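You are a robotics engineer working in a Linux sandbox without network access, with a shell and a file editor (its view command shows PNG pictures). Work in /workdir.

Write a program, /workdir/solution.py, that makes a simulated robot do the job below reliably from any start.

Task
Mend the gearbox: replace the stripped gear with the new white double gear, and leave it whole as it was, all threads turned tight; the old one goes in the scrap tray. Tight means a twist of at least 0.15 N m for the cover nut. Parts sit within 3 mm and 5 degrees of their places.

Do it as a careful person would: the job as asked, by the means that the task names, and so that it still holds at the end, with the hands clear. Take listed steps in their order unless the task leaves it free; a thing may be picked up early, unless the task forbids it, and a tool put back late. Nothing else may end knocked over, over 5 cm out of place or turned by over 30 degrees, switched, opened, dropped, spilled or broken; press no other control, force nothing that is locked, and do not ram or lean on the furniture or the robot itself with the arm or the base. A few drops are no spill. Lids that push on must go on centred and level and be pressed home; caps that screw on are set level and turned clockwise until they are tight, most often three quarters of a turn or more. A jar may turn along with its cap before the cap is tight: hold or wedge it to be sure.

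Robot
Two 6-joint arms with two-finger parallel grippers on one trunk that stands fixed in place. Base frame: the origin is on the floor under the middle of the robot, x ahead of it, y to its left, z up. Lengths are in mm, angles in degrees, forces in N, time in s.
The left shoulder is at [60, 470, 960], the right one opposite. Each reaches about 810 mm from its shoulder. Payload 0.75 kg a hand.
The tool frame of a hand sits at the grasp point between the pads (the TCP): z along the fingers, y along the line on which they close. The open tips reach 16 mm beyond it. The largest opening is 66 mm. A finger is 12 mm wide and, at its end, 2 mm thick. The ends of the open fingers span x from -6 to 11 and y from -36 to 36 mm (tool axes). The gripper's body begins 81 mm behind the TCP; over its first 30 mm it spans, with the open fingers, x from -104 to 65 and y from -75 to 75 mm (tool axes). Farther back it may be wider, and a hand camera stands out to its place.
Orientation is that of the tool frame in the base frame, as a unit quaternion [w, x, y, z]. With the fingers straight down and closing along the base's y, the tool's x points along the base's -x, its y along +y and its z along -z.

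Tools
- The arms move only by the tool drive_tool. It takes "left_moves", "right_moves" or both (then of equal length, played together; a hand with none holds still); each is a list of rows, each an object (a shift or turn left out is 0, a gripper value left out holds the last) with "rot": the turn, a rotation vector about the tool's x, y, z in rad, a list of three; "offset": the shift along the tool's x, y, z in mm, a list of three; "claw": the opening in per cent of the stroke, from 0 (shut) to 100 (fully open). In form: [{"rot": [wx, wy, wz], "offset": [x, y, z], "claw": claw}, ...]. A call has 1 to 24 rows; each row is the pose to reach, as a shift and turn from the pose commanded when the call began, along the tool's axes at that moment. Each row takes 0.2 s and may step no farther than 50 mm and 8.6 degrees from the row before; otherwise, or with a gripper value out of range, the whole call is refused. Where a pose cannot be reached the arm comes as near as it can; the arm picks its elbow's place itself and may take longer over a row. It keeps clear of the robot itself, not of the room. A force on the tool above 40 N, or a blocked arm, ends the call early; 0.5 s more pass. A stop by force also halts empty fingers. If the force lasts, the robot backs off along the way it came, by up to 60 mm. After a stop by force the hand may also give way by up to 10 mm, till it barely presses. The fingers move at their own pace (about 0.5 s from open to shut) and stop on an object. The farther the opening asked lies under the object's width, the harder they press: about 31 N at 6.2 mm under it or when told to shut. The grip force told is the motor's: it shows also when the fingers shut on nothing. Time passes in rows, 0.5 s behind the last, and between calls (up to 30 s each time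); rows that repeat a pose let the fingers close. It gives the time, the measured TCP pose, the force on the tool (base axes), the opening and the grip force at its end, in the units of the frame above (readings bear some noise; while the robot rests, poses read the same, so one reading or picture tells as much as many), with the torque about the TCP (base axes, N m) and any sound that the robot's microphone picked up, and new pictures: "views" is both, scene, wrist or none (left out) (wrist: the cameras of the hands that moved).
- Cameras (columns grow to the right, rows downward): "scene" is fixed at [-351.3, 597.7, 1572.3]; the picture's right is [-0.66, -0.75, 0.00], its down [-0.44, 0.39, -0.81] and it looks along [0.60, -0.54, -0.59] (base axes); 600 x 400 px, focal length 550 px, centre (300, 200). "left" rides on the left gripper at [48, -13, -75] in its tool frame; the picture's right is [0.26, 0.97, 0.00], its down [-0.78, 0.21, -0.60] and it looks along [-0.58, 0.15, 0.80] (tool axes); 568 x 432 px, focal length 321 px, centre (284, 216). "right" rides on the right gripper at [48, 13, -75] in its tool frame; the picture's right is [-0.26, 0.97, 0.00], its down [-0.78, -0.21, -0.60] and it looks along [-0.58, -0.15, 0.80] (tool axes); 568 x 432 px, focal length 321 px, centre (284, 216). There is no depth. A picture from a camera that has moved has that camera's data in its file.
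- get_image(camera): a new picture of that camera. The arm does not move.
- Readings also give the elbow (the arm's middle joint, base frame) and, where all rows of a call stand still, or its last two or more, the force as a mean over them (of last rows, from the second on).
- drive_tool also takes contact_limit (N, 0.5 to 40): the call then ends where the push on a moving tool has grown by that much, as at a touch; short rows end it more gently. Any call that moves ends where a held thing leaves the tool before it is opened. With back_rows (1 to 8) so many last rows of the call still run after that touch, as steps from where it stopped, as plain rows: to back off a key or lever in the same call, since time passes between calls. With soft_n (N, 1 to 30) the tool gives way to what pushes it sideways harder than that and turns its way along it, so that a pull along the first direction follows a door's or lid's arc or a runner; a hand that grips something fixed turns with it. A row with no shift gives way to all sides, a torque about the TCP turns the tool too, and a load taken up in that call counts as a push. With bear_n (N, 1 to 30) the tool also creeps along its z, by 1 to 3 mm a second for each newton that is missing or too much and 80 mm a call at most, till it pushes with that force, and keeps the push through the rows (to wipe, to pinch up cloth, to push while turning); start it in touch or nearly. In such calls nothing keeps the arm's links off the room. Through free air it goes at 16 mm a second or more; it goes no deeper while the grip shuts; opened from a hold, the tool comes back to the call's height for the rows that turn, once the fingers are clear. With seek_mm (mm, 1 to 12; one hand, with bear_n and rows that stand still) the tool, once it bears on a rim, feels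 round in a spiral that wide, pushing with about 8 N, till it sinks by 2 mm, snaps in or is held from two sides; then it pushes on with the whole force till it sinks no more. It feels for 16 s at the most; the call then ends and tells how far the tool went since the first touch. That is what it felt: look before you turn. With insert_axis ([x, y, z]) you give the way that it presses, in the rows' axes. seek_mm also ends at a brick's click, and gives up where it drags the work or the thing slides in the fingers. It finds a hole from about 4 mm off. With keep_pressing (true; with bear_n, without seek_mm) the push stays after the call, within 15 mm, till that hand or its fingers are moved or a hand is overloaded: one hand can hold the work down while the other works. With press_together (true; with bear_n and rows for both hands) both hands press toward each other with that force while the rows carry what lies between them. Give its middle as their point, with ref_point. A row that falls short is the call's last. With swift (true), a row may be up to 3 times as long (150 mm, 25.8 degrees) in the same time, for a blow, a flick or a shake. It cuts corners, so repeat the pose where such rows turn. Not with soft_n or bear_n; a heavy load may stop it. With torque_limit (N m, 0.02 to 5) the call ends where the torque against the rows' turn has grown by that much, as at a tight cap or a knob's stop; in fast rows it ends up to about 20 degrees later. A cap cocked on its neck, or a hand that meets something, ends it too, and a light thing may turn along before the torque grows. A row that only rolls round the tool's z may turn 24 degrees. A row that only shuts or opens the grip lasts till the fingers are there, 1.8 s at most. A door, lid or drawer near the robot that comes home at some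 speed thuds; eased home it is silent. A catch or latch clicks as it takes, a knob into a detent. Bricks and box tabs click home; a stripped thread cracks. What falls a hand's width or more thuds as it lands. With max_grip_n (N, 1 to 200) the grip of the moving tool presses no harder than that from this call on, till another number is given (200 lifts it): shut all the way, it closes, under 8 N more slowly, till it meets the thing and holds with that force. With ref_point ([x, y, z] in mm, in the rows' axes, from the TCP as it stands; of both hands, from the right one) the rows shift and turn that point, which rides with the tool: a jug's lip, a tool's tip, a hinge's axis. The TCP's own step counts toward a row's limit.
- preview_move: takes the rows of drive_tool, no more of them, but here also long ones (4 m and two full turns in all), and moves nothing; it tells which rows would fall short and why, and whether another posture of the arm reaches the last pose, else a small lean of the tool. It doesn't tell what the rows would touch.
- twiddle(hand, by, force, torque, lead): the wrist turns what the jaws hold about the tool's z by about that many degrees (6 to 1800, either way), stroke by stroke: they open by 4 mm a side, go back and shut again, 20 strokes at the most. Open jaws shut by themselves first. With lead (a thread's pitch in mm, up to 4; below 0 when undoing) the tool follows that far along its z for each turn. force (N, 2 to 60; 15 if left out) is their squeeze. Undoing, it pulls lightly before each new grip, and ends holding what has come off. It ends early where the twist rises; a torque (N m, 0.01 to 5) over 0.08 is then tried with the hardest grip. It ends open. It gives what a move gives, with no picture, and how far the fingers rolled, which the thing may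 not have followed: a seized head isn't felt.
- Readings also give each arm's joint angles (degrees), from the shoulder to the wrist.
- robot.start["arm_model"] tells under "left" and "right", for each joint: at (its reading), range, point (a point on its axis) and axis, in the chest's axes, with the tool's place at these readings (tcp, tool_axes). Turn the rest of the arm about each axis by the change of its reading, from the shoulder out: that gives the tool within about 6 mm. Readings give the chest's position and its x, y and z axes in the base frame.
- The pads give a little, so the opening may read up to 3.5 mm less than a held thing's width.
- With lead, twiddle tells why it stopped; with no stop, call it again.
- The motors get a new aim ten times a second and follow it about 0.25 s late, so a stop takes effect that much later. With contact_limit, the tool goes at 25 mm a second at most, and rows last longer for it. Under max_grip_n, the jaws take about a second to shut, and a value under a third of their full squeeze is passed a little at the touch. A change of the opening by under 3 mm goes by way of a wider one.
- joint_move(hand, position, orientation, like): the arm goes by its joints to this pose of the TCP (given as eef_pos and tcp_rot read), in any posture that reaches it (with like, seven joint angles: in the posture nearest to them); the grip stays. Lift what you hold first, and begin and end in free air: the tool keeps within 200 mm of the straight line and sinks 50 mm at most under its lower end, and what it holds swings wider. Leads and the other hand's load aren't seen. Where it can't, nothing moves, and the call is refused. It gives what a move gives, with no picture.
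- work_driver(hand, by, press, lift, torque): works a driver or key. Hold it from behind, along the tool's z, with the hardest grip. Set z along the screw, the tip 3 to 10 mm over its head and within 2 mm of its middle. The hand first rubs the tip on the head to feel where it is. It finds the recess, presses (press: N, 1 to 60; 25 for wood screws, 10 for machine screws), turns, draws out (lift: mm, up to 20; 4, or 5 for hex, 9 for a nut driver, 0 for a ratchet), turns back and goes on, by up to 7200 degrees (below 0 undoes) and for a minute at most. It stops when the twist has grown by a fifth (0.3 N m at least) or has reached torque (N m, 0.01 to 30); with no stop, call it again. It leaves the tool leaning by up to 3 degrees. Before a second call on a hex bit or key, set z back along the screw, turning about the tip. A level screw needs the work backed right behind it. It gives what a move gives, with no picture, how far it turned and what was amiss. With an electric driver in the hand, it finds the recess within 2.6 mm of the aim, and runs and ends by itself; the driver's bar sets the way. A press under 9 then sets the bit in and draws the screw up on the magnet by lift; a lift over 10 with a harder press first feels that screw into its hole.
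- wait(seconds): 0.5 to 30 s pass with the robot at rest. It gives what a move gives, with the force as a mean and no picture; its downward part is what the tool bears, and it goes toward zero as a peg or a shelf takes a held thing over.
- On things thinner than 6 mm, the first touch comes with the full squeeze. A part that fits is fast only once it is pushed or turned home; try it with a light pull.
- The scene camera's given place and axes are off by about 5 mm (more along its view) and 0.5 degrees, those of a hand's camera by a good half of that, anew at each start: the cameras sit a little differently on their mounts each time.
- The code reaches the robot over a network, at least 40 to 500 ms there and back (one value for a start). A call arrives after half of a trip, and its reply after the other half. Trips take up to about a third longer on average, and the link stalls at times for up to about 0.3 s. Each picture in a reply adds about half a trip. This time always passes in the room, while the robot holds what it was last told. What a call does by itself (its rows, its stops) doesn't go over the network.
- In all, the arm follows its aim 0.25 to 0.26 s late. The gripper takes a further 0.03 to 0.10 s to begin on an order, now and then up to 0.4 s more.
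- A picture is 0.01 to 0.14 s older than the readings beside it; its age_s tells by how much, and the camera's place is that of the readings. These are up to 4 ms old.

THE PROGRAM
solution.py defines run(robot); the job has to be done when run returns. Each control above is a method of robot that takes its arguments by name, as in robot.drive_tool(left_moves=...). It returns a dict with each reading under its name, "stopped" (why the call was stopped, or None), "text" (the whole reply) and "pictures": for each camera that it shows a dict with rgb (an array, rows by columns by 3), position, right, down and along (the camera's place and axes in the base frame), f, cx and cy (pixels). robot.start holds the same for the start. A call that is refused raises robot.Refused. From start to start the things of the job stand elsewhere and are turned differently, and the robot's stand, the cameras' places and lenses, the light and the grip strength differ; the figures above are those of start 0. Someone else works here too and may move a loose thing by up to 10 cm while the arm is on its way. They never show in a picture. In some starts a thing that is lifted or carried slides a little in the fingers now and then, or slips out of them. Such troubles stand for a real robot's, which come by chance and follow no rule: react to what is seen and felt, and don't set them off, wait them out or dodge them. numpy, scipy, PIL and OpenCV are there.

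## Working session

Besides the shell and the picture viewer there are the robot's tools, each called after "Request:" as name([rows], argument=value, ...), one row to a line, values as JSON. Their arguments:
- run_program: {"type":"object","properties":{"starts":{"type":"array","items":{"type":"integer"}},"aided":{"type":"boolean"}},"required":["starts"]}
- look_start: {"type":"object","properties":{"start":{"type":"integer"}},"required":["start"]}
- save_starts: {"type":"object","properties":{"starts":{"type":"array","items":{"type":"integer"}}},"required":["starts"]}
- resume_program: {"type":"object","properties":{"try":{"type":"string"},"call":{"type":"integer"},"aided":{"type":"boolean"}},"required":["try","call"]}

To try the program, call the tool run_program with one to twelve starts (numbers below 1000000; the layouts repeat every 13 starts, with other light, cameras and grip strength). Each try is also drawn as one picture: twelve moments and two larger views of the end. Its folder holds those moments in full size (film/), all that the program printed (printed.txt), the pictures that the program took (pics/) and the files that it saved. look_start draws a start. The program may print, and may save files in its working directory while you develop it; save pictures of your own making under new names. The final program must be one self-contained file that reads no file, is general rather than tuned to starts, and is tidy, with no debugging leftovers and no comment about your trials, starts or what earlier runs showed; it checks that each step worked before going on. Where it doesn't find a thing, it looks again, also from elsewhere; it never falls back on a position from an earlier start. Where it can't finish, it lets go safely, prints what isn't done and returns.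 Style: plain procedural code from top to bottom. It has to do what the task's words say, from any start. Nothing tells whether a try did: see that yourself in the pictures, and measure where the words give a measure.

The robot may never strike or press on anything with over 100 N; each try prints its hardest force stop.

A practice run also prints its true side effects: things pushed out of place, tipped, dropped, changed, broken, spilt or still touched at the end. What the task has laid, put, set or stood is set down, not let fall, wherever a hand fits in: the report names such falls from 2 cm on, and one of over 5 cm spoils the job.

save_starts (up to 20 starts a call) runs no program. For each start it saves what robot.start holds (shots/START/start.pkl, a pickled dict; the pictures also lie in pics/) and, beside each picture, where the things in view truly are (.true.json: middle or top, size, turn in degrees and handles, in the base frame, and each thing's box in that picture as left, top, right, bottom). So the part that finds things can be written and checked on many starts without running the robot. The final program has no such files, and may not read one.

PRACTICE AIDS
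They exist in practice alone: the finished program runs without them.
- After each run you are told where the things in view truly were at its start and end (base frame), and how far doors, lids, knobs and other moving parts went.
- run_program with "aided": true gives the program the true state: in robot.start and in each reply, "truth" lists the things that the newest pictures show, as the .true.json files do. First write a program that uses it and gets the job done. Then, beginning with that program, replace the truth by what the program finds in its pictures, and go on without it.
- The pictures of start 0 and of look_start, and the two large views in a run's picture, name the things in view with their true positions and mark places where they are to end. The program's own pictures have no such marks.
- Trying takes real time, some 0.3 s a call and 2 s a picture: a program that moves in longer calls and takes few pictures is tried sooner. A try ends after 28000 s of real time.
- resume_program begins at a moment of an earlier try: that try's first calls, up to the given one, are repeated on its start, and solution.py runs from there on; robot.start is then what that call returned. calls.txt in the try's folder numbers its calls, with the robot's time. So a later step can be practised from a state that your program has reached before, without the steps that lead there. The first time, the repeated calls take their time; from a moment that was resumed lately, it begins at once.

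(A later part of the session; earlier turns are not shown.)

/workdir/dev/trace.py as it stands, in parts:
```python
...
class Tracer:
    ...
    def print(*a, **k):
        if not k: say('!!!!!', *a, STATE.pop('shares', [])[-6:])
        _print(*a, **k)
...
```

Request:
run_program(starts=[166,167,168,169,170,171,172,173,174,175,176,177], aided=false)

```text
start 166: the program ran to its end; ended at 898 s after 537 calls; force stops 0; side effects: none; picture: runs/039_start166/film.png
truly, at the start (base frame, mm): gearbox frame middle [428.0, -7.0, 769.0], turned -57.0 degrees; pinion middle [404.0, 30.0, 772.0], turned -57.0 degrees; white double gear middle [402.0, -180.0, 737.0], turned 54.0 degrees; blue gear middle [445.0, -34.0, 789.0], turned -57.0 degrees; gearbox cover middle [428.0, -7.0, 806.0], turned -57.0 degrees; cover nut middle [387.0, 57.0, 817.0], turned -57.0 degrees; cover nut middle [469.0, -71.0, 817.0], turned -57.0 degrees; stripped gear middle [426.0, -2.0, 783.0], turned -57.0 degrees; scrap tray top [403.0, 199.0, 724.0], turned -111.0 degrees; insulated screwdriver middle [544.0, -183.0, 726.0], turned 180.0 degrees; short link middle [589.0, -191.0, 728.0], turned -110.0 degrees; circuit board middle [570.0, -340.0, 726.0], turned -85.0 degrees; scrap tray middle [403.0, 199.0, 734.0], turned -111.0 degrees; long link middle [597.0, -20.0, 728.0], turned -82.0 degrees; cross screwdriver middle [680.0, -380.0, 735.0], turned -86.0 degrees
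truly, at the end (base frame, mm): gearbox frame middle [424.0, -10.0, 769.0], turned -59.0 degrees; pinion middle [402.0, 28.0, 772.0], turned -84.0 degrees; white double gear middle [421.0, -5.0, 783.0], turned 62.0 degrees; blue gear middle [441.0, -37.0, 789.0], turned -73.0 degrees; gearbox cover middle [424.0, -10.0, 806.0], turned -59.0 degrees; cover nut middle [385.0, 56.0, 817.0], turned -35.0 degrees; cover nut middle [463.0, -75.0, 817.0], turned -131.0 degrees; stripped gear middle [394.0, 205.0, 741.0], turned -42.0 degrees; scrap tray top [403.0, 199.0, 724.0], turned -111.0 degrees; scrap tray middle [403.0, 199.0, 734.0], turned -111.0 degrees; circuit board middle [570.0, -340.0, 726.0], turned -85.0 degrees; motor test rig middle [572.0, 370.0, 751.0], turned -90.0 degrees; printed wheel middle [572.0, 298.0, 760.0], turned to 0.0 degrees (shut 0.0, open 360.0)
truly, parts that move: printed wheel turns from 0 (shut) to 360 (open) degrees: 0 at the start, 0 to 0 on the way, 0 at the end; speed knob turns from 0 (shut) to 270 (open) degrees: 0 at the start, 0 to 0 on the way, 0 at the end; space bar slides from 0 (shut) to 2 (open) mm: -0 at the start, -0 to -0 on the way, -0 at the end; meter dial turns from 0 (shut) to 270 (open) degrees: 0 at the start, 0 to 0 on the way, 0 at the end; direction switch turns from -25 (shut) to 25 (open) degrees: -0 at the start, -0 to -0 on the way, -0 at the end; enter key slides from 0 (shut) to 2 (open) mm: -0 at the start, -0 to -0 on the way, -0 at the end

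start 167: the program ran to its end; ended at 750 s after 511 calls; force stops 0; side effects: none; picture: runs/039_start167/film.png
truly, at the start (base frame, mm): gearbox frame middle [439.0, -57.0, 769.0], turned -120.0 degrees; pinion middle [462.0, -19.0, 772.0], turned -120.0 degrees; white double gear middle [574.0, -123.0, 737.0], turned 71.0 degrees; blue gear middle [423.0, -84.0, 789.0], turned -120.0 degrees; gearbox cover middle [439.0, -57.0, 806.0], turned -120.0 degrees; cover nut middle [478.0, 9.0, 817.0], turned -120.0 degrees; cover nut middle [401.0, -122.0, 817.0], turned -120.0 degrees; stripped gear middle [443.0, -52.0, 783.0], turned -120.0 degrees; scrap tray top [591.0, 72.0, 724.0], turned -144.0 degrees; scrap tray middle [591.0, 72.0, 734.0], turned -144.0 degrees; insulated screwdriver middle [468.0, -301.0, 726.0], turned 135.0 degrees; short link middle [493.0, -339.0, 728.0], turned -155.0 degrees; circuit board middle [375.0, -431.0, 726.0], turned -130.0 degrees
truly, at the end (base frame, mm): gearbox frame middle [440.0, -60.0, 769.0], turned -121.0 degrees; pinion middle [462.0, -22.0, 772.0], turned -148.0 degrees; white double gear middle [443.0, -55.0, 783.0], turned 44.0 degrees; blue gear middle [423.0, -88.0, 789.0], turned 176.0 degrees; gearbox cover middle [440.0, -60.0, 806.0], turned -121.0 degrees; cover nut middle [479.0, 5.0, 817.0], turned 163.0 degrees; cover nut middle [401.0, -125.0, 817.0], turned 121.0 degrees; stripped gear middle [593.0, 72.0, 741.0], turned -100.0 degrees; scrap tray top [591.0, 72.0, 724.0], turned -144.0 degrees; circuit board middle [375.0, -431.0, 726.0], turned -130.0 degrees; cross screwdriver middle [424.0, -537.0, 735.0], turned -131.0 degrees; short link middle [493.0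, -339.0, 728.0], turned -155.0 degrees; pen middle [424.0, -608.0, 725.0], turned -123.0 degrees; iron cord middle [299.0, -665.0, 726.0]; insulated screwdriver middle [468.0, -301.0, 726.0], turned 135.0 degrees; solder dispenser middle [502.0, -594.0, 729.0], turned 145.0 degrees
truly, parts that move: printed wheel turns from 0 (shut) to 360 (open) degrees: 0 at the start, 0 to 0 on the way, 0 at the end; enter key slides from 0 (shut) to 2 (open) mm: -0 at the start, -0 to -0 on the way, -0 at the end; space bar slides from 0 (shut) to 2 (open) mm: -0 at the start, -0 to -0 on the way, -0 at the end

start 168: the program ran to its end; ended at 746 s after 526 calls; force stops 0; side effects: none; picture: runs/039_start168/film.png
truly, at the start (base frame, mm): gearbox frame middle [379.0, 59.0, 769.0], turned -65.0 degrees; pinion middle [361.0, 99.0, 772.0], turned -65.0 degrees; white double gear middle [333.0, -137.0, 737.0], turned -110.0 degrees; blue gear middle [393.0, 30.0, 789.0], turned -65.0 degrees; gearbox cover middle [379.0, 59.0, 806.0], turned -65.0 degrees; cover nut middle [347.0, 128.0, 817.0], turned -65.0 degrees; cover nut middle [411.0, -10.0, 817.0], turned -65.0 degrees; stripped gear middle [378.0, 65.0, 783.0], turned -65.0 degrees; scrap tray top [380.0, 242.0, 724.0], turned -72.0 degrees; scrap tray middle [380.0, 242.0, 734.0], turned -72.0 degrees; insulated screwdriver middle [544.0, -83.0, 726.0], turned 180.0 degrees; test probe middle [554.0, 290.0, 726.0], turned -90.0 degrees; short link middle [589.0, -91.0, 728.0], turned -110.0 degrees; printed wheel middle [572.0, 398.0, 760.0], turned to 0.0 degrees (shut 0.0, open 360.0); long link middle [597.0, 80.0, 728.0], turned -82.0 degrees; circuit board middle [570.0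, -240.0, 726.0], turned -85.0 degrees
truly, at the end (base frame, mm): gearbox frame middle [374.0, 55.0, 769.0], turned -77.0 degrees; pinion middle [364.0, 98.0, 772.0], turned -98.0 degrees; white double gear middle [372.0, 61.0, 783.0], turned -109.0 degrees; blue gear middle [381.0, 24.0, 789.0], turned -35.0 degrees; gearbox cover middle [374.0, 56.0, 806.0], turned -77.0 degrees; cover nut middle [357.0, 129.0, 817.0], turned -70.0 degrees; cover nut middle [390.0, -19.0, 817.0], turned -171.0 degrees; stripped gear middle [383.0, 236.0, 741.0], turned -73.0 degrees; scrap tray top [380.0, 242.0, 724.0], turned -72.0 degrees; scrap tray middle [380.0, 242.0, 734.0], turned -72.0 degrees; motor test rig middle [572.0, 470.0, 751.0], turned -90.0 degrees; test probe middle [554.0, 290.0, 726.0], turned -90.0 degrees; circuit board middle [570.0, -240.0, 726.0], turned -85.0 degrees
truly, parts that move: printed wheel turns from 0 (shut) to 360 (open) degrees: 0 at the start, 0 to 0 on the way, 0 at the end; speed knob turns from 0 (shut) to 270 (open) degrees: 0 at the start, 0 to 0 on the way, 0 at the end; direction switch turns from -25 (shut) to 25 (open) degrees: -0 at the start, -0 to -0 on the way, -0 at the end; space bar slides from 0 (shut) to 2 (open) mm: -0 at the start, -0 to -0 on the way, -0 at the end; meter dial turns from 0 (shut) to 270 (open) degrees: 0 at the start, 0 to 0 on the way, 0 at the end

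start 169: the program ran to its end; ended at 1068 s after 638 calls; force stops 0; side effects: none; picture: runs/039_start169/film.png
truly, at the start (base frame, mm): gearbox frame middle [447.0, 52.0, 769.0], turned -106.0 degrees; pinion middle [459.0, 95.0, 772.0], turned -106.0 degrees; white double gear middle [389.0, -131.0, 737.0], turned 9.0 degrees; blue gear middle [439.0, 22.0, 789.0], turned -106.0 degrees; gearbox cover middle [447.0, 52.0, 806.0], turned -106.0 degrees; cover nut middle [468.0, 125.0, 817.0], turned -106.0 degrees; cover nut middle [427.0, -21.0, 817.0], turned -106.0 degrees; stripped gear middle [450.0, 58.0, 783.0], turned -106.0 degrees; scrap tray top [472.0, 218.0, 724.0], turned -92.0 degrees; scrap tray middle [472.0, 218.0, 734.0], turned -92.0 degrees; printed wheel middle [622.0, 348.0, 760.0], turned to 0.0 degrees (shut 0.0, open 360.0); test probe middle [604.0, 240.0, 726.0], turned -90.0 degrees; motor test rig middle [622.0, 420.0, 751.0], turned -90.0 degrees; direction switch middle [639.0, 475.0, 756.0], turned to -0.0 degrees (shut -25.0, open 25.0); USB plug middle [698.0, 402.0, 752.0], turned -96.0 degrees; insulated screwdriver middle [594.0, -133.0, 726.0], turned 180.0 degrees
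truly, at the end (base frame, mm): gearbox frame middle [431.0, 44.0, 769.0], turned -102.0 degrees; pinion middle [441.0, 86.0, 772.0], turned -104.0 degrees; white double gear middle [433.0, 49.0, 783.0], turned -5.0 degrees; blue gear middle [425.0, 12.0, 789.0], turned -91.0 degrees; gearbox cover middle [432.0, 43.0, 806.0], turned -102.0 degrees; cover nut middle [448.0, 118.0, 817.0], turned -106.0 degrees; stripped gear middle [465.0, 222.0, 741.0], turned -84.0 degrees; scrap tray top [472.0, 218.0, 724.0], turned -92.0 degrees; scrap tray middle [472.0, 218.0, 734.0], turned -92.0 degrees; printed wheel middle [622.0, 348.0, 760.0], turned to 0.0 degrees (shut 0.0, open 360.0); motor test rig middle [622.0, 420.0, 751.0], turned -90.0 degrees; circuit board middle [620.0, -290.0, 726.0], turned -85.0 degrees
truly, parts that move: printed wheel turns from 0 (shut) to 360 (open) degrees: 0 at the start, 0 to 0 on the way, 0 at the end; direction switch turns from -25 (shut) to 25 (open) degrees: -0 at the start, -0 to -0 on the way, -0 at the end; speed knob turns from 0 (shut) to 270 (open) degrees: 0 at the start, 0 to 0 on the way, 0 at the end; test button slides from 0 (shut) to 2 (open) mm: -0 at the start, -0 to -0 on the way, -0 at the end; meter dial turns from 0 (shut) to 270 (open) degrees: 0 at the start, 0 to 0 on the way, 0 at the end
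Once more: the blue gear is not where it was
Once more: the right nut did not go on

start 170: the program ran to its end; ended at 768 s after 492 calls; force stops 0; side effects: none; picture: runs/039_start170/film.png
truly, at the start (base frame, mm): gearbox frame middle [338.0, 27.0, 769.0], turned -68.0 degrees; pinion middle [321.0, 68.0, 772.0], turned -68.0 degrees; white double gear middle [353.0, -154.0, 737.0], turned -25.0 degrees; blue gear middle [350.0, -3.0, 789.0], turned -68.0 degrees; gearbox cover middle [338.0, 27.0, 806.0], turned -68.0 degrees; cover nut middle [309.0, 97.0, 817.0], turned -68.0 degrees; cover nut middle [366.0, -44.0, 817.0], turned -68.0 degrees; stripped gear middle [336.0, 33.0, 783.0], turned -68.0 degrees; scrap tray top [402.0, 241.0, 724.0], turned -83.0 degrees; scrap tray middle [402.0, 241.0, 734.0], turned -83.0 degrees; test probe middle [504.0, 240.0, 726.0], turned -90.0 degrees; insulated screwdriver middle [494.0, -133.0, 726.0], turned 180.0 degrees; long link middle [547.0, 30.0, 728.0], turned -82.0 degrees; printed wheel middle [522.0, 348.0, 760.0], turned to 0.0 degrees (shut 0.0, open 360.0); red meter lead middle [590.0, 85.0, 726.0]; short link middle [539.0, -141.0, 728.0], turned -110.0 degrees
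truly, at the end (base frame, mm): gearbox frame middle [335.0, 37.0, 769.0], turned -66.0 degrees; pinion middle [318.0, 77.0, 772.0], turned -71.0 degrees; white double gear middle [333.0, 42.0, 783.0], turned -51.0 degrees; blue gear middle [348.0, 8.0, 789.0], turned -114.0 degrees; gearbox cover middle [335.0, 36.0, 806.0], turned -66.0 degrees; cover nut middle [305.0, 107.0, 817.0], turned -60.0 degrees; cover nut middle [365.0, -33.0, 817.0], turned -135.0 degrees; stripped gear middle [400.0, 245.0, 741.0], turned -44.0 degrees; scrap tray top [402.0, 241.0, 724.0], turned -83.0 degrees; scrap tray middle [402.0, 241.0, 734.0], turned -83.0 degrees; printed wheel middle [522.0, 348.0, 760.0], turned to 0.0 degrees (shut 0.0, open 360.0); motor test rig middle [522.0, 420.0, 751.0], turned -90.0 degrees; circuit board middle [520.0, -290.0, 726.0], turned -85.0 degrees; test probe middle [504.0, 240.0, 726.0], turned -90.0 degrees; cross screwdriver middle [630.0, -330.0, 735.0], turned -86.0 degrees
truly, parts that move: printed wheel turns from 0 (shut) to 360 (open) degrees: 0 at the start, 0 to 0 on the way, 0 at the end; speed knob turns from 0 (shut) to 270 (open) degrees: 0 at the start, 0 to 0 on the way, 0 at the end; direction switch turns from -25 (shut) to 25 (open) degrees: -0 at the start, -0 to -0 on the way, -0 at the end; enter key slides from 0 (shut) to 2 (open) mm: -0 at the start, -0 to -0 on the way, -0 at the end

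start 171: the program ran to its end; ended at 764 s after 479 calls; force stops 0; side effects: none; picture: runs/039_start171/film.png
truly, at the start (base frame, mm): gearbox frame middle [440.0, 39.0, 769.0], turned -104.0 degrees; pinion middle [451.0, 82.0, 772.0], turned -104.0 degrees; white double gear middle [397.0, -133.0, 737.0], turned -80.0 degrees; blue gear middle [432.0, 8.0, 789.0], turned -104.0 degrees; gearbox cover middle [440.0, 39.0, 806.0], turned -104.0 degrees; cover nut middle [459.0, 113.0, 817.0], turned -104.0 degrees; cover nut middle [421.0, -34.0, 817.0], turned -104.0 degrees; stripped gear middle [442.0, 45.0, 783.0], turned -104.0 degrees; scrap tray top [490.0, 225.0, 724.0], turned -117.0 degrees; scrap tray middle [490.0, 225.0, 734.0], turned -117.0 degrees; insulated screwdriver middle [594.0, -133.0, 726.0], turned 180.0 degrees; short link middle [639.0, -141.0, 728.0], turned -110.0 degrees; circuit board middle [620.0, -290.0, 726.0], turned -85.0 degrees; test probe middle [604.0, 240.0, 726.0], turned -90.0 degrees
truly, at the end (base frame, mm): gearbox frame middle [421.0, 43.0, 769.0], turned -107.0 degrees; pinion middle [434.0, 85.0, 772.0], turned -96.0 degrees; white double gear middle [423.0, 48.0, 783.0], turned -99.0 degrees; blue gear middle [412.0, 12.0, 789.0], turned -69.0 degrees; gearbox cover middle [421.0, 42.0, 806.0], turned -107.0 degrees; cover nut middle [444.0, 115.0, 817.0], turned -137.0 degrees; cover nut middle [399.0, -30.0, 817.0], turned 158.0 degrees; stripped gear middle [489.0, 226.0, 741.0], turned -82.0 degrees; scrap tray top [490.0, 225.0, 724.0], turned -117.0 degrees; scrap tray middle [490.0, 225.0, 734.0], turned -117.0 degrees; circuit board middle [620.0, -290.0, 726.0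], turned -85.0 degrees
truly, parts that move: speed knob turns from 0 (shut) to 270 (open) degrees: 0 at the start, 0 to 0 on the way, 0 at the end; printed wheel turns from 0 (shut) to 360 (open) degrees: 0 at the start, 0 to 0 on the way, 0 at the end; test button slides from 0 (shut) to 2 (open) mm: -0 at the start, -0 to -0 on the way, -0 at the end; space bar slides from 0 (shut) to 2 (open) mm: -0 at the start, -0 to -0 on the way, -0 at the end; direction switch turns from -25 (shut) to 25 (open) degrees: -0 at the start, -0 to -0 on the way, -0 at the end; meter dial turns from 0 (shut) to 270 (open) degrees: 0 at the start, 0 to 0 on the way, 0 at the end

start 172: the program ran to its end; ended at 691 s after 500 calls; force stops 0; side effects: none; picture: runs/039_start172/film.png
truly, at the start (base frame, mm): gearbox frame middle [434.0, -48.0, 769.0], turned -88.0 degrees; pinion middle [432.0, -4.0, 772.0], turned -88.0 degrees; white double gear middle [311.0, -82.0, 737.0], turned -177.0 degrees; blue gear middle [435.0, -80.0, 789.0], turned -88.0 degrees; gearbox cover middle [434.0, -48.0, 806.0], turned -88.0 degrees; cover nut middle [431.0, 28.0, 817.0], turned -88.0 degrees; cover nut middle [436.0, -124.0, 817.0], turned -88.0 degrees; stripped gear middle [435.0, -42.0, 783.0], turned -88.0 degrees; scrap tray top [321.0, 159.0, 724.0], turned -89.0 degrees; scrap tray middle [321.0, 159.0, 734.0], turned -89.0 degrees; test probe middle [504.0, 140.0, 726.0], turned -90.0 degrees; printed wheel middle [522.0, 248.0, 760.0], turned to 0.0 degrees (shut 0.0, open 360.0); insulated screwdriver middle [494.0, -233.0, 726.0], turned 180.0 degrees; motor test rig middle [522.0, 320.0, 751.0], turned -90.0 degrees; USB cable middle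 [612.0, 171.0, 735.0]; long link middle [547.0, -70.0, 728.0], turned -82.0 degrees
truly, at the end (base frame, mm): gearbox frame middle [419.0, -32.0, 769.0], turned -80.0 degrees; pinion middle [411.0, 11.0, 772.0], turned -80.0 degrees; white double gear middle [417.0, -26.0, 783.0], turned 140.0 degrees; blue gear middle [424.0, -64.0, 789.0], turned -126.0 degrees; gearbox cover middle [419.0, -32.0, 806.0], turned -80.0 degrees; cover nut middle [406.0, 43.0, 817.0], turned -70.0 degrees; cover nut middle [432.0, -107.0, 817.0], turned -165.0 degrees; stripped gear middle [325.0, 161.0, 741.0], turned -78.0 degrees; scrap tray top [321.0, 159.0, 724.0], turned -89.0 degrees; scrap tray middle [321.0, 159.0, 734.0], turned -89.0 degrees; circuit board middle [520.0, -390.0, 726.0], turned -85.0 degrees; insulated screwdriver middle [494.0, -233.0, 726.0], turned 180.0 degrees; short link middle [539.0, -241.0, 728.0], turned -110.0 degrees; test probe middle [504.0, 140.0, 726.0], turned -90.0 degrees; cross screwdriver middle [630.0, -430.0, 735.0], turned -86.0 degrees
truly, parts that move: printed wheel turns from 0 (shut) to 360 (open) degrees: 0 at the start, 0 to 0 on the way, 0 at the end; speed knob turns from 0 (shut) to 270 (open) degrees: 0 at the start, 0 to 0 on the way, 0 at the end; space bar slides from 0 (shut) to 2 (open) mm: -0 at the start, -0 to -0 on the way, -0 at the end; direction switch turns from -25 (shut) to 25 (open) degrees: -0 at the start, -0 to -0 on the way, -0 at the end; meter dial turns from 0 (shut) to 270 (open) degrees: 0 at the start, 0 to 0 on the way, 0 at the end

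start 173: the program ran to its end; ended at 662 s after 461 calls; force stops 0; side effects: none; picture: runs/039_start173/film.png
truly, at the start (base frame, mm): gearbox frame middle [313.0, 184.0, 769.0], turned -108.0 degrees; pinion middle [327.0, 226.0, 772.0], turned -108.0 degrees; white double gear middle [291.0, -39.0, 737.0], turned 156.0 degrees; blue gear middle [303.0, 153.0, 789.0], turned -108.0 degrees; gearbox cover middle [313.0, 184.0, 806.0], turned -108.0 degrees; cover nut middle [336.0, 256.0, 817.0], turned -108.0 degrees; cover nut middle [290.0, 111.0, 817.0], turned -108.0 degrees; stripped gear middle [316.0, 189.0, 783.0], turned -108.0 degrees; scrap tray top [342.0, 367.0, 724.0], turned -80.0 degrees; insulated screwdriver middle [444.0, 17.0, 726.0], turned 180.0 degrees; short link middle [489.0, 9.0, 728.0], turned -110.0 degrees; scrap tray middle [342.0, 367.0, 734.0], turned -80.0 degrees; test probe middle [454.0, 390.0, 726.0], turned -90.0 degrees; circuit board middle [470.0, -140.0, 726.0], turned -85.0 degrees; printed wheel middle [472.0, 498.0, 760.0], turned to 0.0 degrees (shut 0.0, open 360.0); long link middle [497.0, 180.0, 728.0], turned -82.0 degrees
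truly, at the end (base frame, mm): gearbox frame middle [310.0, 186.0, 769.0], turned -107.0 degrees; pinion middle [323.0, 228.0, 772.0], turned -111.0 degrees; white double gear middle [312.0, 192.0, 783.0], turned -148.0 degrees; blue gear middle [301.0, 155.0, 789.0], turned -74.0 degrees; gearbox cover middle [311.0, 186.0, 806.0], turned -107.0 degrees; cover nut middle [333.0, 259.0, 817.0], turned -136.0 degrees; cover nut middle [288.0, 113.0, 817.0], turned -122.0 degrees; stripped gear middle [338.0, 372.0, 741.0], turned -79.0 degrees; scrap tray top [342.0, 367.0, 724.0], turned -80.0 degrees; scrap tray middle [342.0, 367.0, 734.0], turned -80.0 degrees; test probe middle [454.0, 390.0, 726.0], turned -90.0 degrees; printed wheel middle [472.0, 498.0, 760.0], turned to 0.0 degrees (shut 0.0, open 360.0); motor test rig middle [472.0, 570.0, 751.0], turned -90.0 degrees; USB cable middle [562.0, 421.0, 735.0]; long link middle [497.0, 180.0, 728.0], turned -82.0 degrees; spray button middle [640.0, -480.0, 844.0], slid to -0.0 (shut 0.0, open 6.0)
truly, parts that move: printed wheel turns from 0 (shut) to 360 (open) degrees: 0 at the start, 0 to 0 on the way, 0 at the end; spray button slides from 0 (shut) to 6 (open) mm: -0 at the start, -0 to -0 on the way, -0 at the end; speed knob turns from 0 (shut) to 270 (open) degrees: 0 at the start, 0 to 0 on the way, 0 at the end; space bar slides from 0 (shut) to 2 (open) mm: -0 at the start, -0 to -0 on the way, -0 at the end; direction switch turns from -25 (shut) to 25 (open) degrees: -0 at the start, -0 to -0 on the way, -0 at the end; enter key slides from 0 (shut) to 2 (open) mm: -0 at the start, -0 to -0 on the way, -0 at the end
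Once more: the white gear is not where it was

start 174: the program ran to its end; ended at 875 s after 531 calls; force stops 0; side effects: none; picture: runs/039_start174/film.png
truly, at the start (base frame, mm): gearbox frame middle [411.0, 13.0, 769.0], turned -109.0 degrees; pinion middle [425.0, 54.0, 772.0], turned -109.0 degrees; white double gear middle [399.0, -136.0, 737.0], turned -167.0 degrees; blue gear middle [400.0, -18.0, 789.0], turned -109.0 degrees; gearbox cover middle [411.0, 13.0, 806.0], turned -109.0 degrees; cover nut middle [435.0, 84.0, 817.0], turned -109.0 degrees; cover nut middle [386.0, -59.0, 817.0], turned -109.0 degrees; stripped gear middle [414.0, 18.0, 783.0], turned -109.0 degrees; scrap tray top [464.0, 198.0, 724.0], turned -92.0 degrees; scrap tray middle [464.0, 198.0, 734.0], turned -92.0 degrees; printed wheel middle [572.0, 298.0, 760.0], turned to 0.0 degrees (shut 0.0, open 360.0); test probe middle [554.0, 190.0, 726.0], turned -90.0 degrees; motor test rig middle [572.0, 370.0, 751.0], turned -90.0 degrees; speed knob middle [559.0, 432.0, 752.0], turned to 0.0 degrees (shut 0.0, open 270.0); USB cable middle [662.0, 221.0, 735.0]; USB plug middle [648.0, 352.0, 752.0], turned -96.0 degrees
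truly, at the end (base frame, mm): gearbox frame middle [398.0, 18.0, 769.0], turned -104.0 degrees; pinion middle [408.0, 61.0, 772.0], turned -79.0 degrees; white double gear middle [399.0, 24.0, 783.0], turned 148.0 degrees; blue gear middle [390.0, -13.0, 789.0], turned -164.0 degrees; gearbox cover middle [398.0, 18.0, 806.0], turned -104.0 degrees; cover nut middle [416.0, 92.0, 817.0], turned -119.0 degrees; cover nut middle [379.0, -56.0, 817.0], turned 162.0 degrees; stripped gear middle [467.0, 198.0, 741.0], turned -84.0 degrees; scrap tray top [464.0, 198.0, 724.0], turned -92.0 degrees; speed knob middle [559.0, 432.0, 752.0], turned to 0.0 degrees (shut 0.0, open 270.0); scrap tray middle [464.0, 198.0, 734.0], turned -92.0 degrees; motor test rig middle [572.0, 370.0, 751.0], turned -90.0 degrees; printed wheel middle [572.0, 298.0, 760.0], turned to 0.0 degrees (shut 0.0, open 360.0); circuit board middle [570.0, -340.0, 726.0], turned -85.0 degrees
truly, parts that move: printed wheel turns from 0 (shut) to 360 (open) degrees: 0 at the start, 0 to 0 on the way, 0 at the end; speed knob turns from 0 (shut) to 270 (open) degrees: 0 at the start, 0 to 0 on the way, 0 at the end; direction switch turns from -25 (shut) to 25 (open) degrees: -0 at the start, -0 to -0 on the way, -0 at the end; enter key slides from 0 (shut) to 2 (open) mm: -0 at the start, -0 to -0 on the way, -0 at the end

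start 175: the program ran to its end; ended at 738 s after 471 calls; force stops 0; side effects: none; picture: runs/039_start175/film.png
truly, at the start (base frame, mm): gearbox frame middle [390.0, 20.0, 769.0], turned -84.0 degrees; pinion middle [385.0, 63.0, 772.0], turned -84.0 degrees; white double gear middle [319.0, -145.0, 737.0], turned 126.0 degrees; blue gear middle [393.0, -12.0, 789.0], turned -84.0 degrees; gearbox cover middle [390.0, 20.0, 806.0], turned -84.0 degrees; cover nut middle [381.0, 95.0, 817.0], turned -84.0 degrees; cover nut middle [398.0, -56.0, 817.0], turned -84.0 degrees; stripped gear middle [390.0, 26.0, 783.0], turned -84.0 degrees; scrap tray top [379.0, 215.0, 724.0], turned -77.0 degrees; scrap tray middle [379.0, 215.0, 734.0], turned -77.0 degrees; test probe middle [504.0, 240.0, 726.0], turned -90.0 degrees; printed wheel middle [522.0, 348.0, 760.0], turned to 0.0 degrees (shut 0.0, open 360.0); long link middle [547.0, 30.0, 728.0], turned -82.0 degrees; red meter lead middle [590.0, 85.0, 726.0]; USB cable middle [612.0, 271.0, 735.0]; insulated screwdriver middle [494.0, -133.0, 726.0], turned 180.0 degrees
truly, at the end (base frame, mm): gearbox frame middle [373.0, 30.0, 769.0], turned -79.0 degrees; pinion middle [364.0, 73.0, 772.0], turned -64.0 degrees; white double gear middle [372.0, 36.0, 783.0], turned 109.0 degrees; blue gear middle [379.0, -1.0, 789.0], turned -124.0 degrees; gearbox cover middle [373.0, 31.0, 806.0], turned -79.0 degrees; cover nut middle [359.0, 105.0, 817.0], turned -79.0 degrees; cover nut middle [388.0, -44.0, 817.0], turned -179.0 degrees; stripped gear middle [379.0, 216.0, 741.0], turned -66.0 degrees; scrap tray top [379.0, 215.0, 724.0], turned -77.0 degrees; scrap tray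 middle [379.0, 215.0, 734.0], turned -77.0 degrees; circuit board middle [520.0, -290.0, 726.0], turned -85.0 degrees; test probe middle [504.0, 240.0, 726.0], turned -90.0 degrees
truly, parts that move: printed wheel turns from 0 (shut) to 360 (open) degrees: 0 at the start, 0 to 0 on the way, 0 at the end; speed knob turns from 0 (shut) to 270 (open) degrees: 0 at the start, 0 to 0 on the way, 0 at the end; space bar slides from 0 (shut) to 2 (open) mm: -0 at the start, -0 to -0 on the way, -0 at the end; direction switch turns from -25 (shut) to 25 (open) degrees: -0 at the start, -0 to -0 on the way, -0 at the end; meter dial turns from 0 (shut) to 270 (open) degrees: 0 at the start, 0 to 0 on the way, 0 at the end

start 176: the program ran to its end; ended at 844 s after 521 calls; force stops 0; side effects: none; picture: runs/039_start176/film.png
truly, at the start (base frame, mm): gearbox frame middle [465.0, -133.0, 769.0], turned -129.0 degrees; pinion middle [492.0, -99.0, 772.0], turned -129.0 degrees; white double gear middle [325.0, -222.0, 737.0], turned -180.0 degrees; blue gear middle [444.0, -158.0, 789.0], turned -129.0 degrees; gearbox cover middle [465.0, -133.0, 806.0], turned -129.0 degrees; cover nut middle [513.0, -74.0, 817.0], turned -129.0 degrees; cover nut middle [416.0, -192.0, 817.0], turned -129.0 degrees; stripped gear middle [469.0, -129.0, 783.0], turned -129.0 degrees; scrap tray top [583.0, 58.0, 724.0], turned -158.0 degrees; insulated screwdriver middle [432.0, -337.0, 726.0], turned 135.0 degrees; short link middle [458.0, -375.0, 728.0], turned -155.0 degrees; scrap tray middle [583.0, 58.0, 734.0], turned -158.0 degrees; circuit board middle [339.0, -467.0, 726.0], turned -130.0 degrees; long link middle [585.0, -260.0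, 728.0], turned -127.0 degrees; cross screwdriver middle [389.0, -573.0, 735.0], turned -131.0 degrees; red meter lead middle [654.0, -251.0, 726.0]
truly, at the end (base frame, mm): gearbox frame middle [461.0, -133.0, 769.0], turned -130.0 degrees; pinion middle [489.0, -99.0, 772.0], turned -143.0 degrees; white double gear middle [464.0, -128.0, 783.0], turned 111.0 degrees; blue gear middle [440.0, -157.0, 789.0], turned 160.0 degrees; gearbox cover middle [461.0, -133.0, 806.0], turned -130.0 degrees; cover nut middle [510.0, -74.0, 817.0], turned 119.0 degrees; cover nut middle [412.0, -191.0, 817.0], turned 113.0 degrees; stripped gear middle [591.0, 64.0, 741.0], turned -103.0 degrees; scrap tray top [583.0, 58.0, 724.0], turned -158.0 degrees; circuit board middle [339.0, -467.0, 726.0], turned -130.0 degrees; short link middle [458.0, -375.0, 728.0], turned -155.0 degrees; insulated screwdriver middle [432.0, -337.0, 726.0], turned 135.0 degrees; cross screwdriver middle [389.0, -573.0, 735.0], turned -131.0 degrees; pen middle [389.0, -643.0, 725.0], turned -123.0 degrees; solder dispenser middle [467.0, -629.0, 729.0], turned 145.0 degrees; iron cord middle [264.0, -700.0, 726.0]
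truly, parts that move: enter key slides from 0 (shut) to 2 (open) mm: -0 at the start, -0 to -0 on the way, -0 at the end; printed wheel turns from 0 (shut) to 360 (open) degrees: 0 at the start, 0 to 0 on the way, 0 at the end; space bar slides from 0 (shut) to 2 (open) mm: -0 at the start, -0 to -0 on the way, -0 at the end; speed knob turns from 0 (shut) to 270 (open) degrees: 0 at the start, 0 to 0 on the way, 0 at the end
Once more: the right nut is not where it was

start 177: the program ran to its end; ended at 688 s after 485 calls; force stops 0; side effects: none; picture: runs/039_start177/film.png
truly, at the start (base frame, mm): gearbox frame middle [428.0, -34.0, 769.0], turned -72.0 degrees; pinion middle [415.0, 8.0, 772.0], turned -72.0 degrees; white double gear middle [348.0, -195.0, 737.0], turned -46.0 degrees; blue gear middle [438.0, -65.0, 789.0], turned -72.0 degrees; gearbox cover middle [428.0, -34.0, 806.0], turned -72.0 degrees; cover nut middle [405.0, 38.0, 817.0], turned -72.0 degrees; cover nut middle [452.0, -107.0, 817.0], turned -72.0 degrees; stripped gear middle [428.0, -28.0, 783.0], turned -72.0 degrees; scrap tray top [403.0, 216.0, 724.0], turned -94.0 degrees; scrap tray middle [403.0, 216.0, 734.0], turned -94.0 degrees; insulated screwdriver middle [544.0, -183.0, 726.0], turned 180.0 degrees; test probe middle [554.0, 190.0, 726.0], turned -90.0 degrees; short link middle [589.0, -191.0, 728.0], turned -110.0 degrees; long link middle [597.0, -20.0, 728.0], turned -82.0 degrees; printed wheel middle [572.0, 298.0, 760.0], turned to 0.0 degrees (shut 0.0, open 360.0); red meter lead middle [640.0, 35.0, 726.0]
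truly, at the end (base frame, mm): gearbox frame middle [421.0, -23.0, 769.0], turned -81.0 degrees; pinion middle [414.0, 21.0, 772.0], turned -113.0 degrees; white double gear middle [420.0, -17.0, 783.0], turned -67.0 degrees; blue gear middle [426.0, -54.0, 789.0], turned -116.0 degrees; gearbox cover middle [420.0, -23.0, 806.0], turned -81.0 degrees; cover nut middle [409.0, 52.0, 817.0], turned -71.0 degrees; cover nut middle [433.0, -98.0, 817.0], turned -153.0 degrees; stripped gear middle [399.0, 215.0, 741.0], turned -60.0 degrees; scrap tray top [403.0, 216.0, 724.0], turned -94.0 degrees; scrap tray middle [403.0, 216.0, 734.0], turned -94.0 degrees; motor test rig middle [572.0, 370.0, 751.0], turned -90.0 degrees; circuit board middle [570.0, -340.0, 726.0], turned -85.0 degrees; printed wheel middle [572.0, 298.0, 760.0], turned to 0.0 degrees (shut 0.0, open 360.0); insulated screwdriver middle [544.0, -183.0, 726.0], turned 180.0 degrees
truly, parts that move: printed wheel turns from 0 (shut) to 360 (open) degrees: 0 at the start, 0 to 0 on the way, 0 at the end; space bar slides from 0 (shut) to 2 (open) mm: -0 at the start, -0 to -0 on the way, -0 at the end; enter key slides from 0 (shut) to 2 (open) mm: -0 at the start, -0 to -0 on the way, -0 at the end; speed knob turns from 0 (shut) to 270 (open) degrees: 0 at the start, 0 to 0 on the way, 0 at the end; direction switch turns from -25 (shut) to 25 (open) degrees: -0 at the start, -0 to -0 on the way, -0 at the end; solder wire slides from 0 (shut) to 45 (open) mm: 0 at the start, 0 to 0 on the way, 0 at the end
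```

View /workdir/runs/039_start169/film.png

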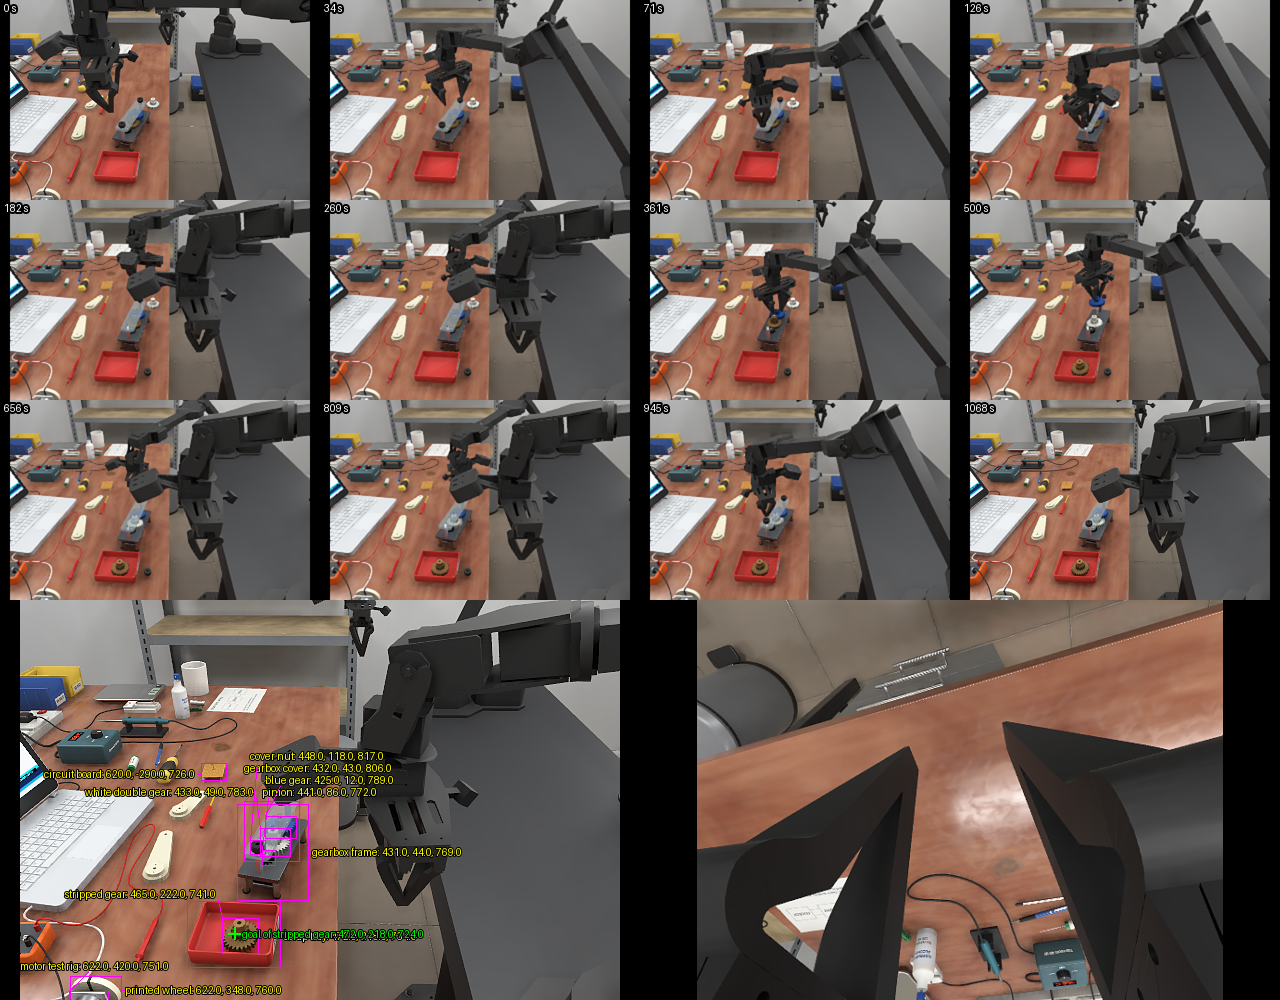

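```bash
cd /workdir; ls runs/039_start169 runs/039_start169/film; ls runs/039_start169/pics | tail -30; tail -60 runs/039_start169/calls.txt | cut -c1-200
```

```text
runs/039_start169:
calls.txt
film
film.png
pics
printed.txt
solution.py

runs/039_start169/film:
00_0s.png
01_34s.png
02_71s.png
03_126s.png
04_182s.png
05_260s.png
06_361s.png
07_500s.png
08_656s.png
09_809s.png
10_945s.png
11_1068s.png
607_left.json
607_left.png
613_left.json
613_left.png
624_left.json
624_left.png
627_left.json
627_left.png
629_left.json
629_left.png
632_left.json
632_left.png
634_left.json
634_left.png
639_left.json
639_left.png
643_left.json
643_left.png
648_left.json
648_left.png
654_left.json
654_left.png
663_left.json
663_left.png
675_left.json
675_left.png
681_left.json
681_left.png
694_left.json
694_left.png
579 958.1 s get_image
580 959.4 s drive_tool
581 960.6 s drive_tool
582 965.0 s drive_tool
583 969.0 s drive_tool
584 969.3 s get_image
585 970.7 s drive_tool
586 974.7 s drive_tool
587 978.7 s drive_tool
588 979.0 s get_image
589 980.2 s drive_tool
590 981.5 s drive_tool
591 985.1 s drive_tool
592 989.2 s drive_tool
593 989.5 s get_image
594 990.7 s drive_tool
595 991.9 s drive_tool
596 995.9 s drive_tool
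597 999.9 s drive_tool
598 1000.2 s get_image
599 1001.4 s drive_tool
600 1003.2 s drive_tool
601 1004.8 s drive_tool
602 1005.9 s drive_tool
603 1006.9 s drive_tool
604 1008.1 s drive_tool
605 1013.5 s drive_tool
606 1017.3 s drive_tool
607 1017.6 s get_image
608 1019.8 s drive_tool
609 1021.5 s drive_tool
610 1022.5 s drive_tool
611 1024.3 s drive_tool
612 1025.9 s drive_tool
613 1027.2 s drive_tool
614 1028.2 s drive_tool
615 1029.2 s drive_tool
616 1030.4 s drive_tool
617 1036.0 s drive_tool
618 1040.1 s drive_tool
619 1040.4 s get_image
620 1041.7 s drive_tool
621 1042.7 s drive_tool
622 1043.9 s drive_tool
623 1045.8 s drive_tool
624 1047.3 s drive_tool
625 1047.6 s get_image
626 1048.9 s drive_tool
627 1049.9 s drive_tool
628 1050.9 s drive_tool
629 1051.9 s drive_tool
630 1053.2 s drive_tool
631 1054.6 s drive_tool
632 1056.0 s drive_tool
633 1058.0 s drive_tool
634 1059.0 s drive_tool
635 1061.2 s drive_tool
636 1063.2 s drive_tool
637 1063.4 s get_image
638 1067.7 s drive_tool
```

```bash
cd /workdir; python - <<'E'
from PIL import Image
import glob,os
fs=sorted(glob.glob('runs/039_start169/pics/*.png'))
print(fs[-4:])
r=[f for f in fs if 'right' in f][-1]
a=Image.open(fs[-1]).convert('RGB'); b=Image.open(r).convert('RGB'); c=Image.open('runs/039_start169/film/10_945s.png').convert('RGB')
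W=Image.new('RGB',(a.width+b.width,a.height+c.height)); W.paste(a,(0,0)); W.paste(b,(a.width,0)); W.paste(c,(0,a.height)); W.save('/tmp/a.png'); print(r,c.size)
E
```

```text
['runs/039_start169/pics/663_left.png', 'runs/039_start169/pics/675_left.png', 'runs/039_start169/pics/681_left.png', 'runs/039_start169/pics/694_left.png']
runs/039_start169/pics/589_right.png (640, 400)
```

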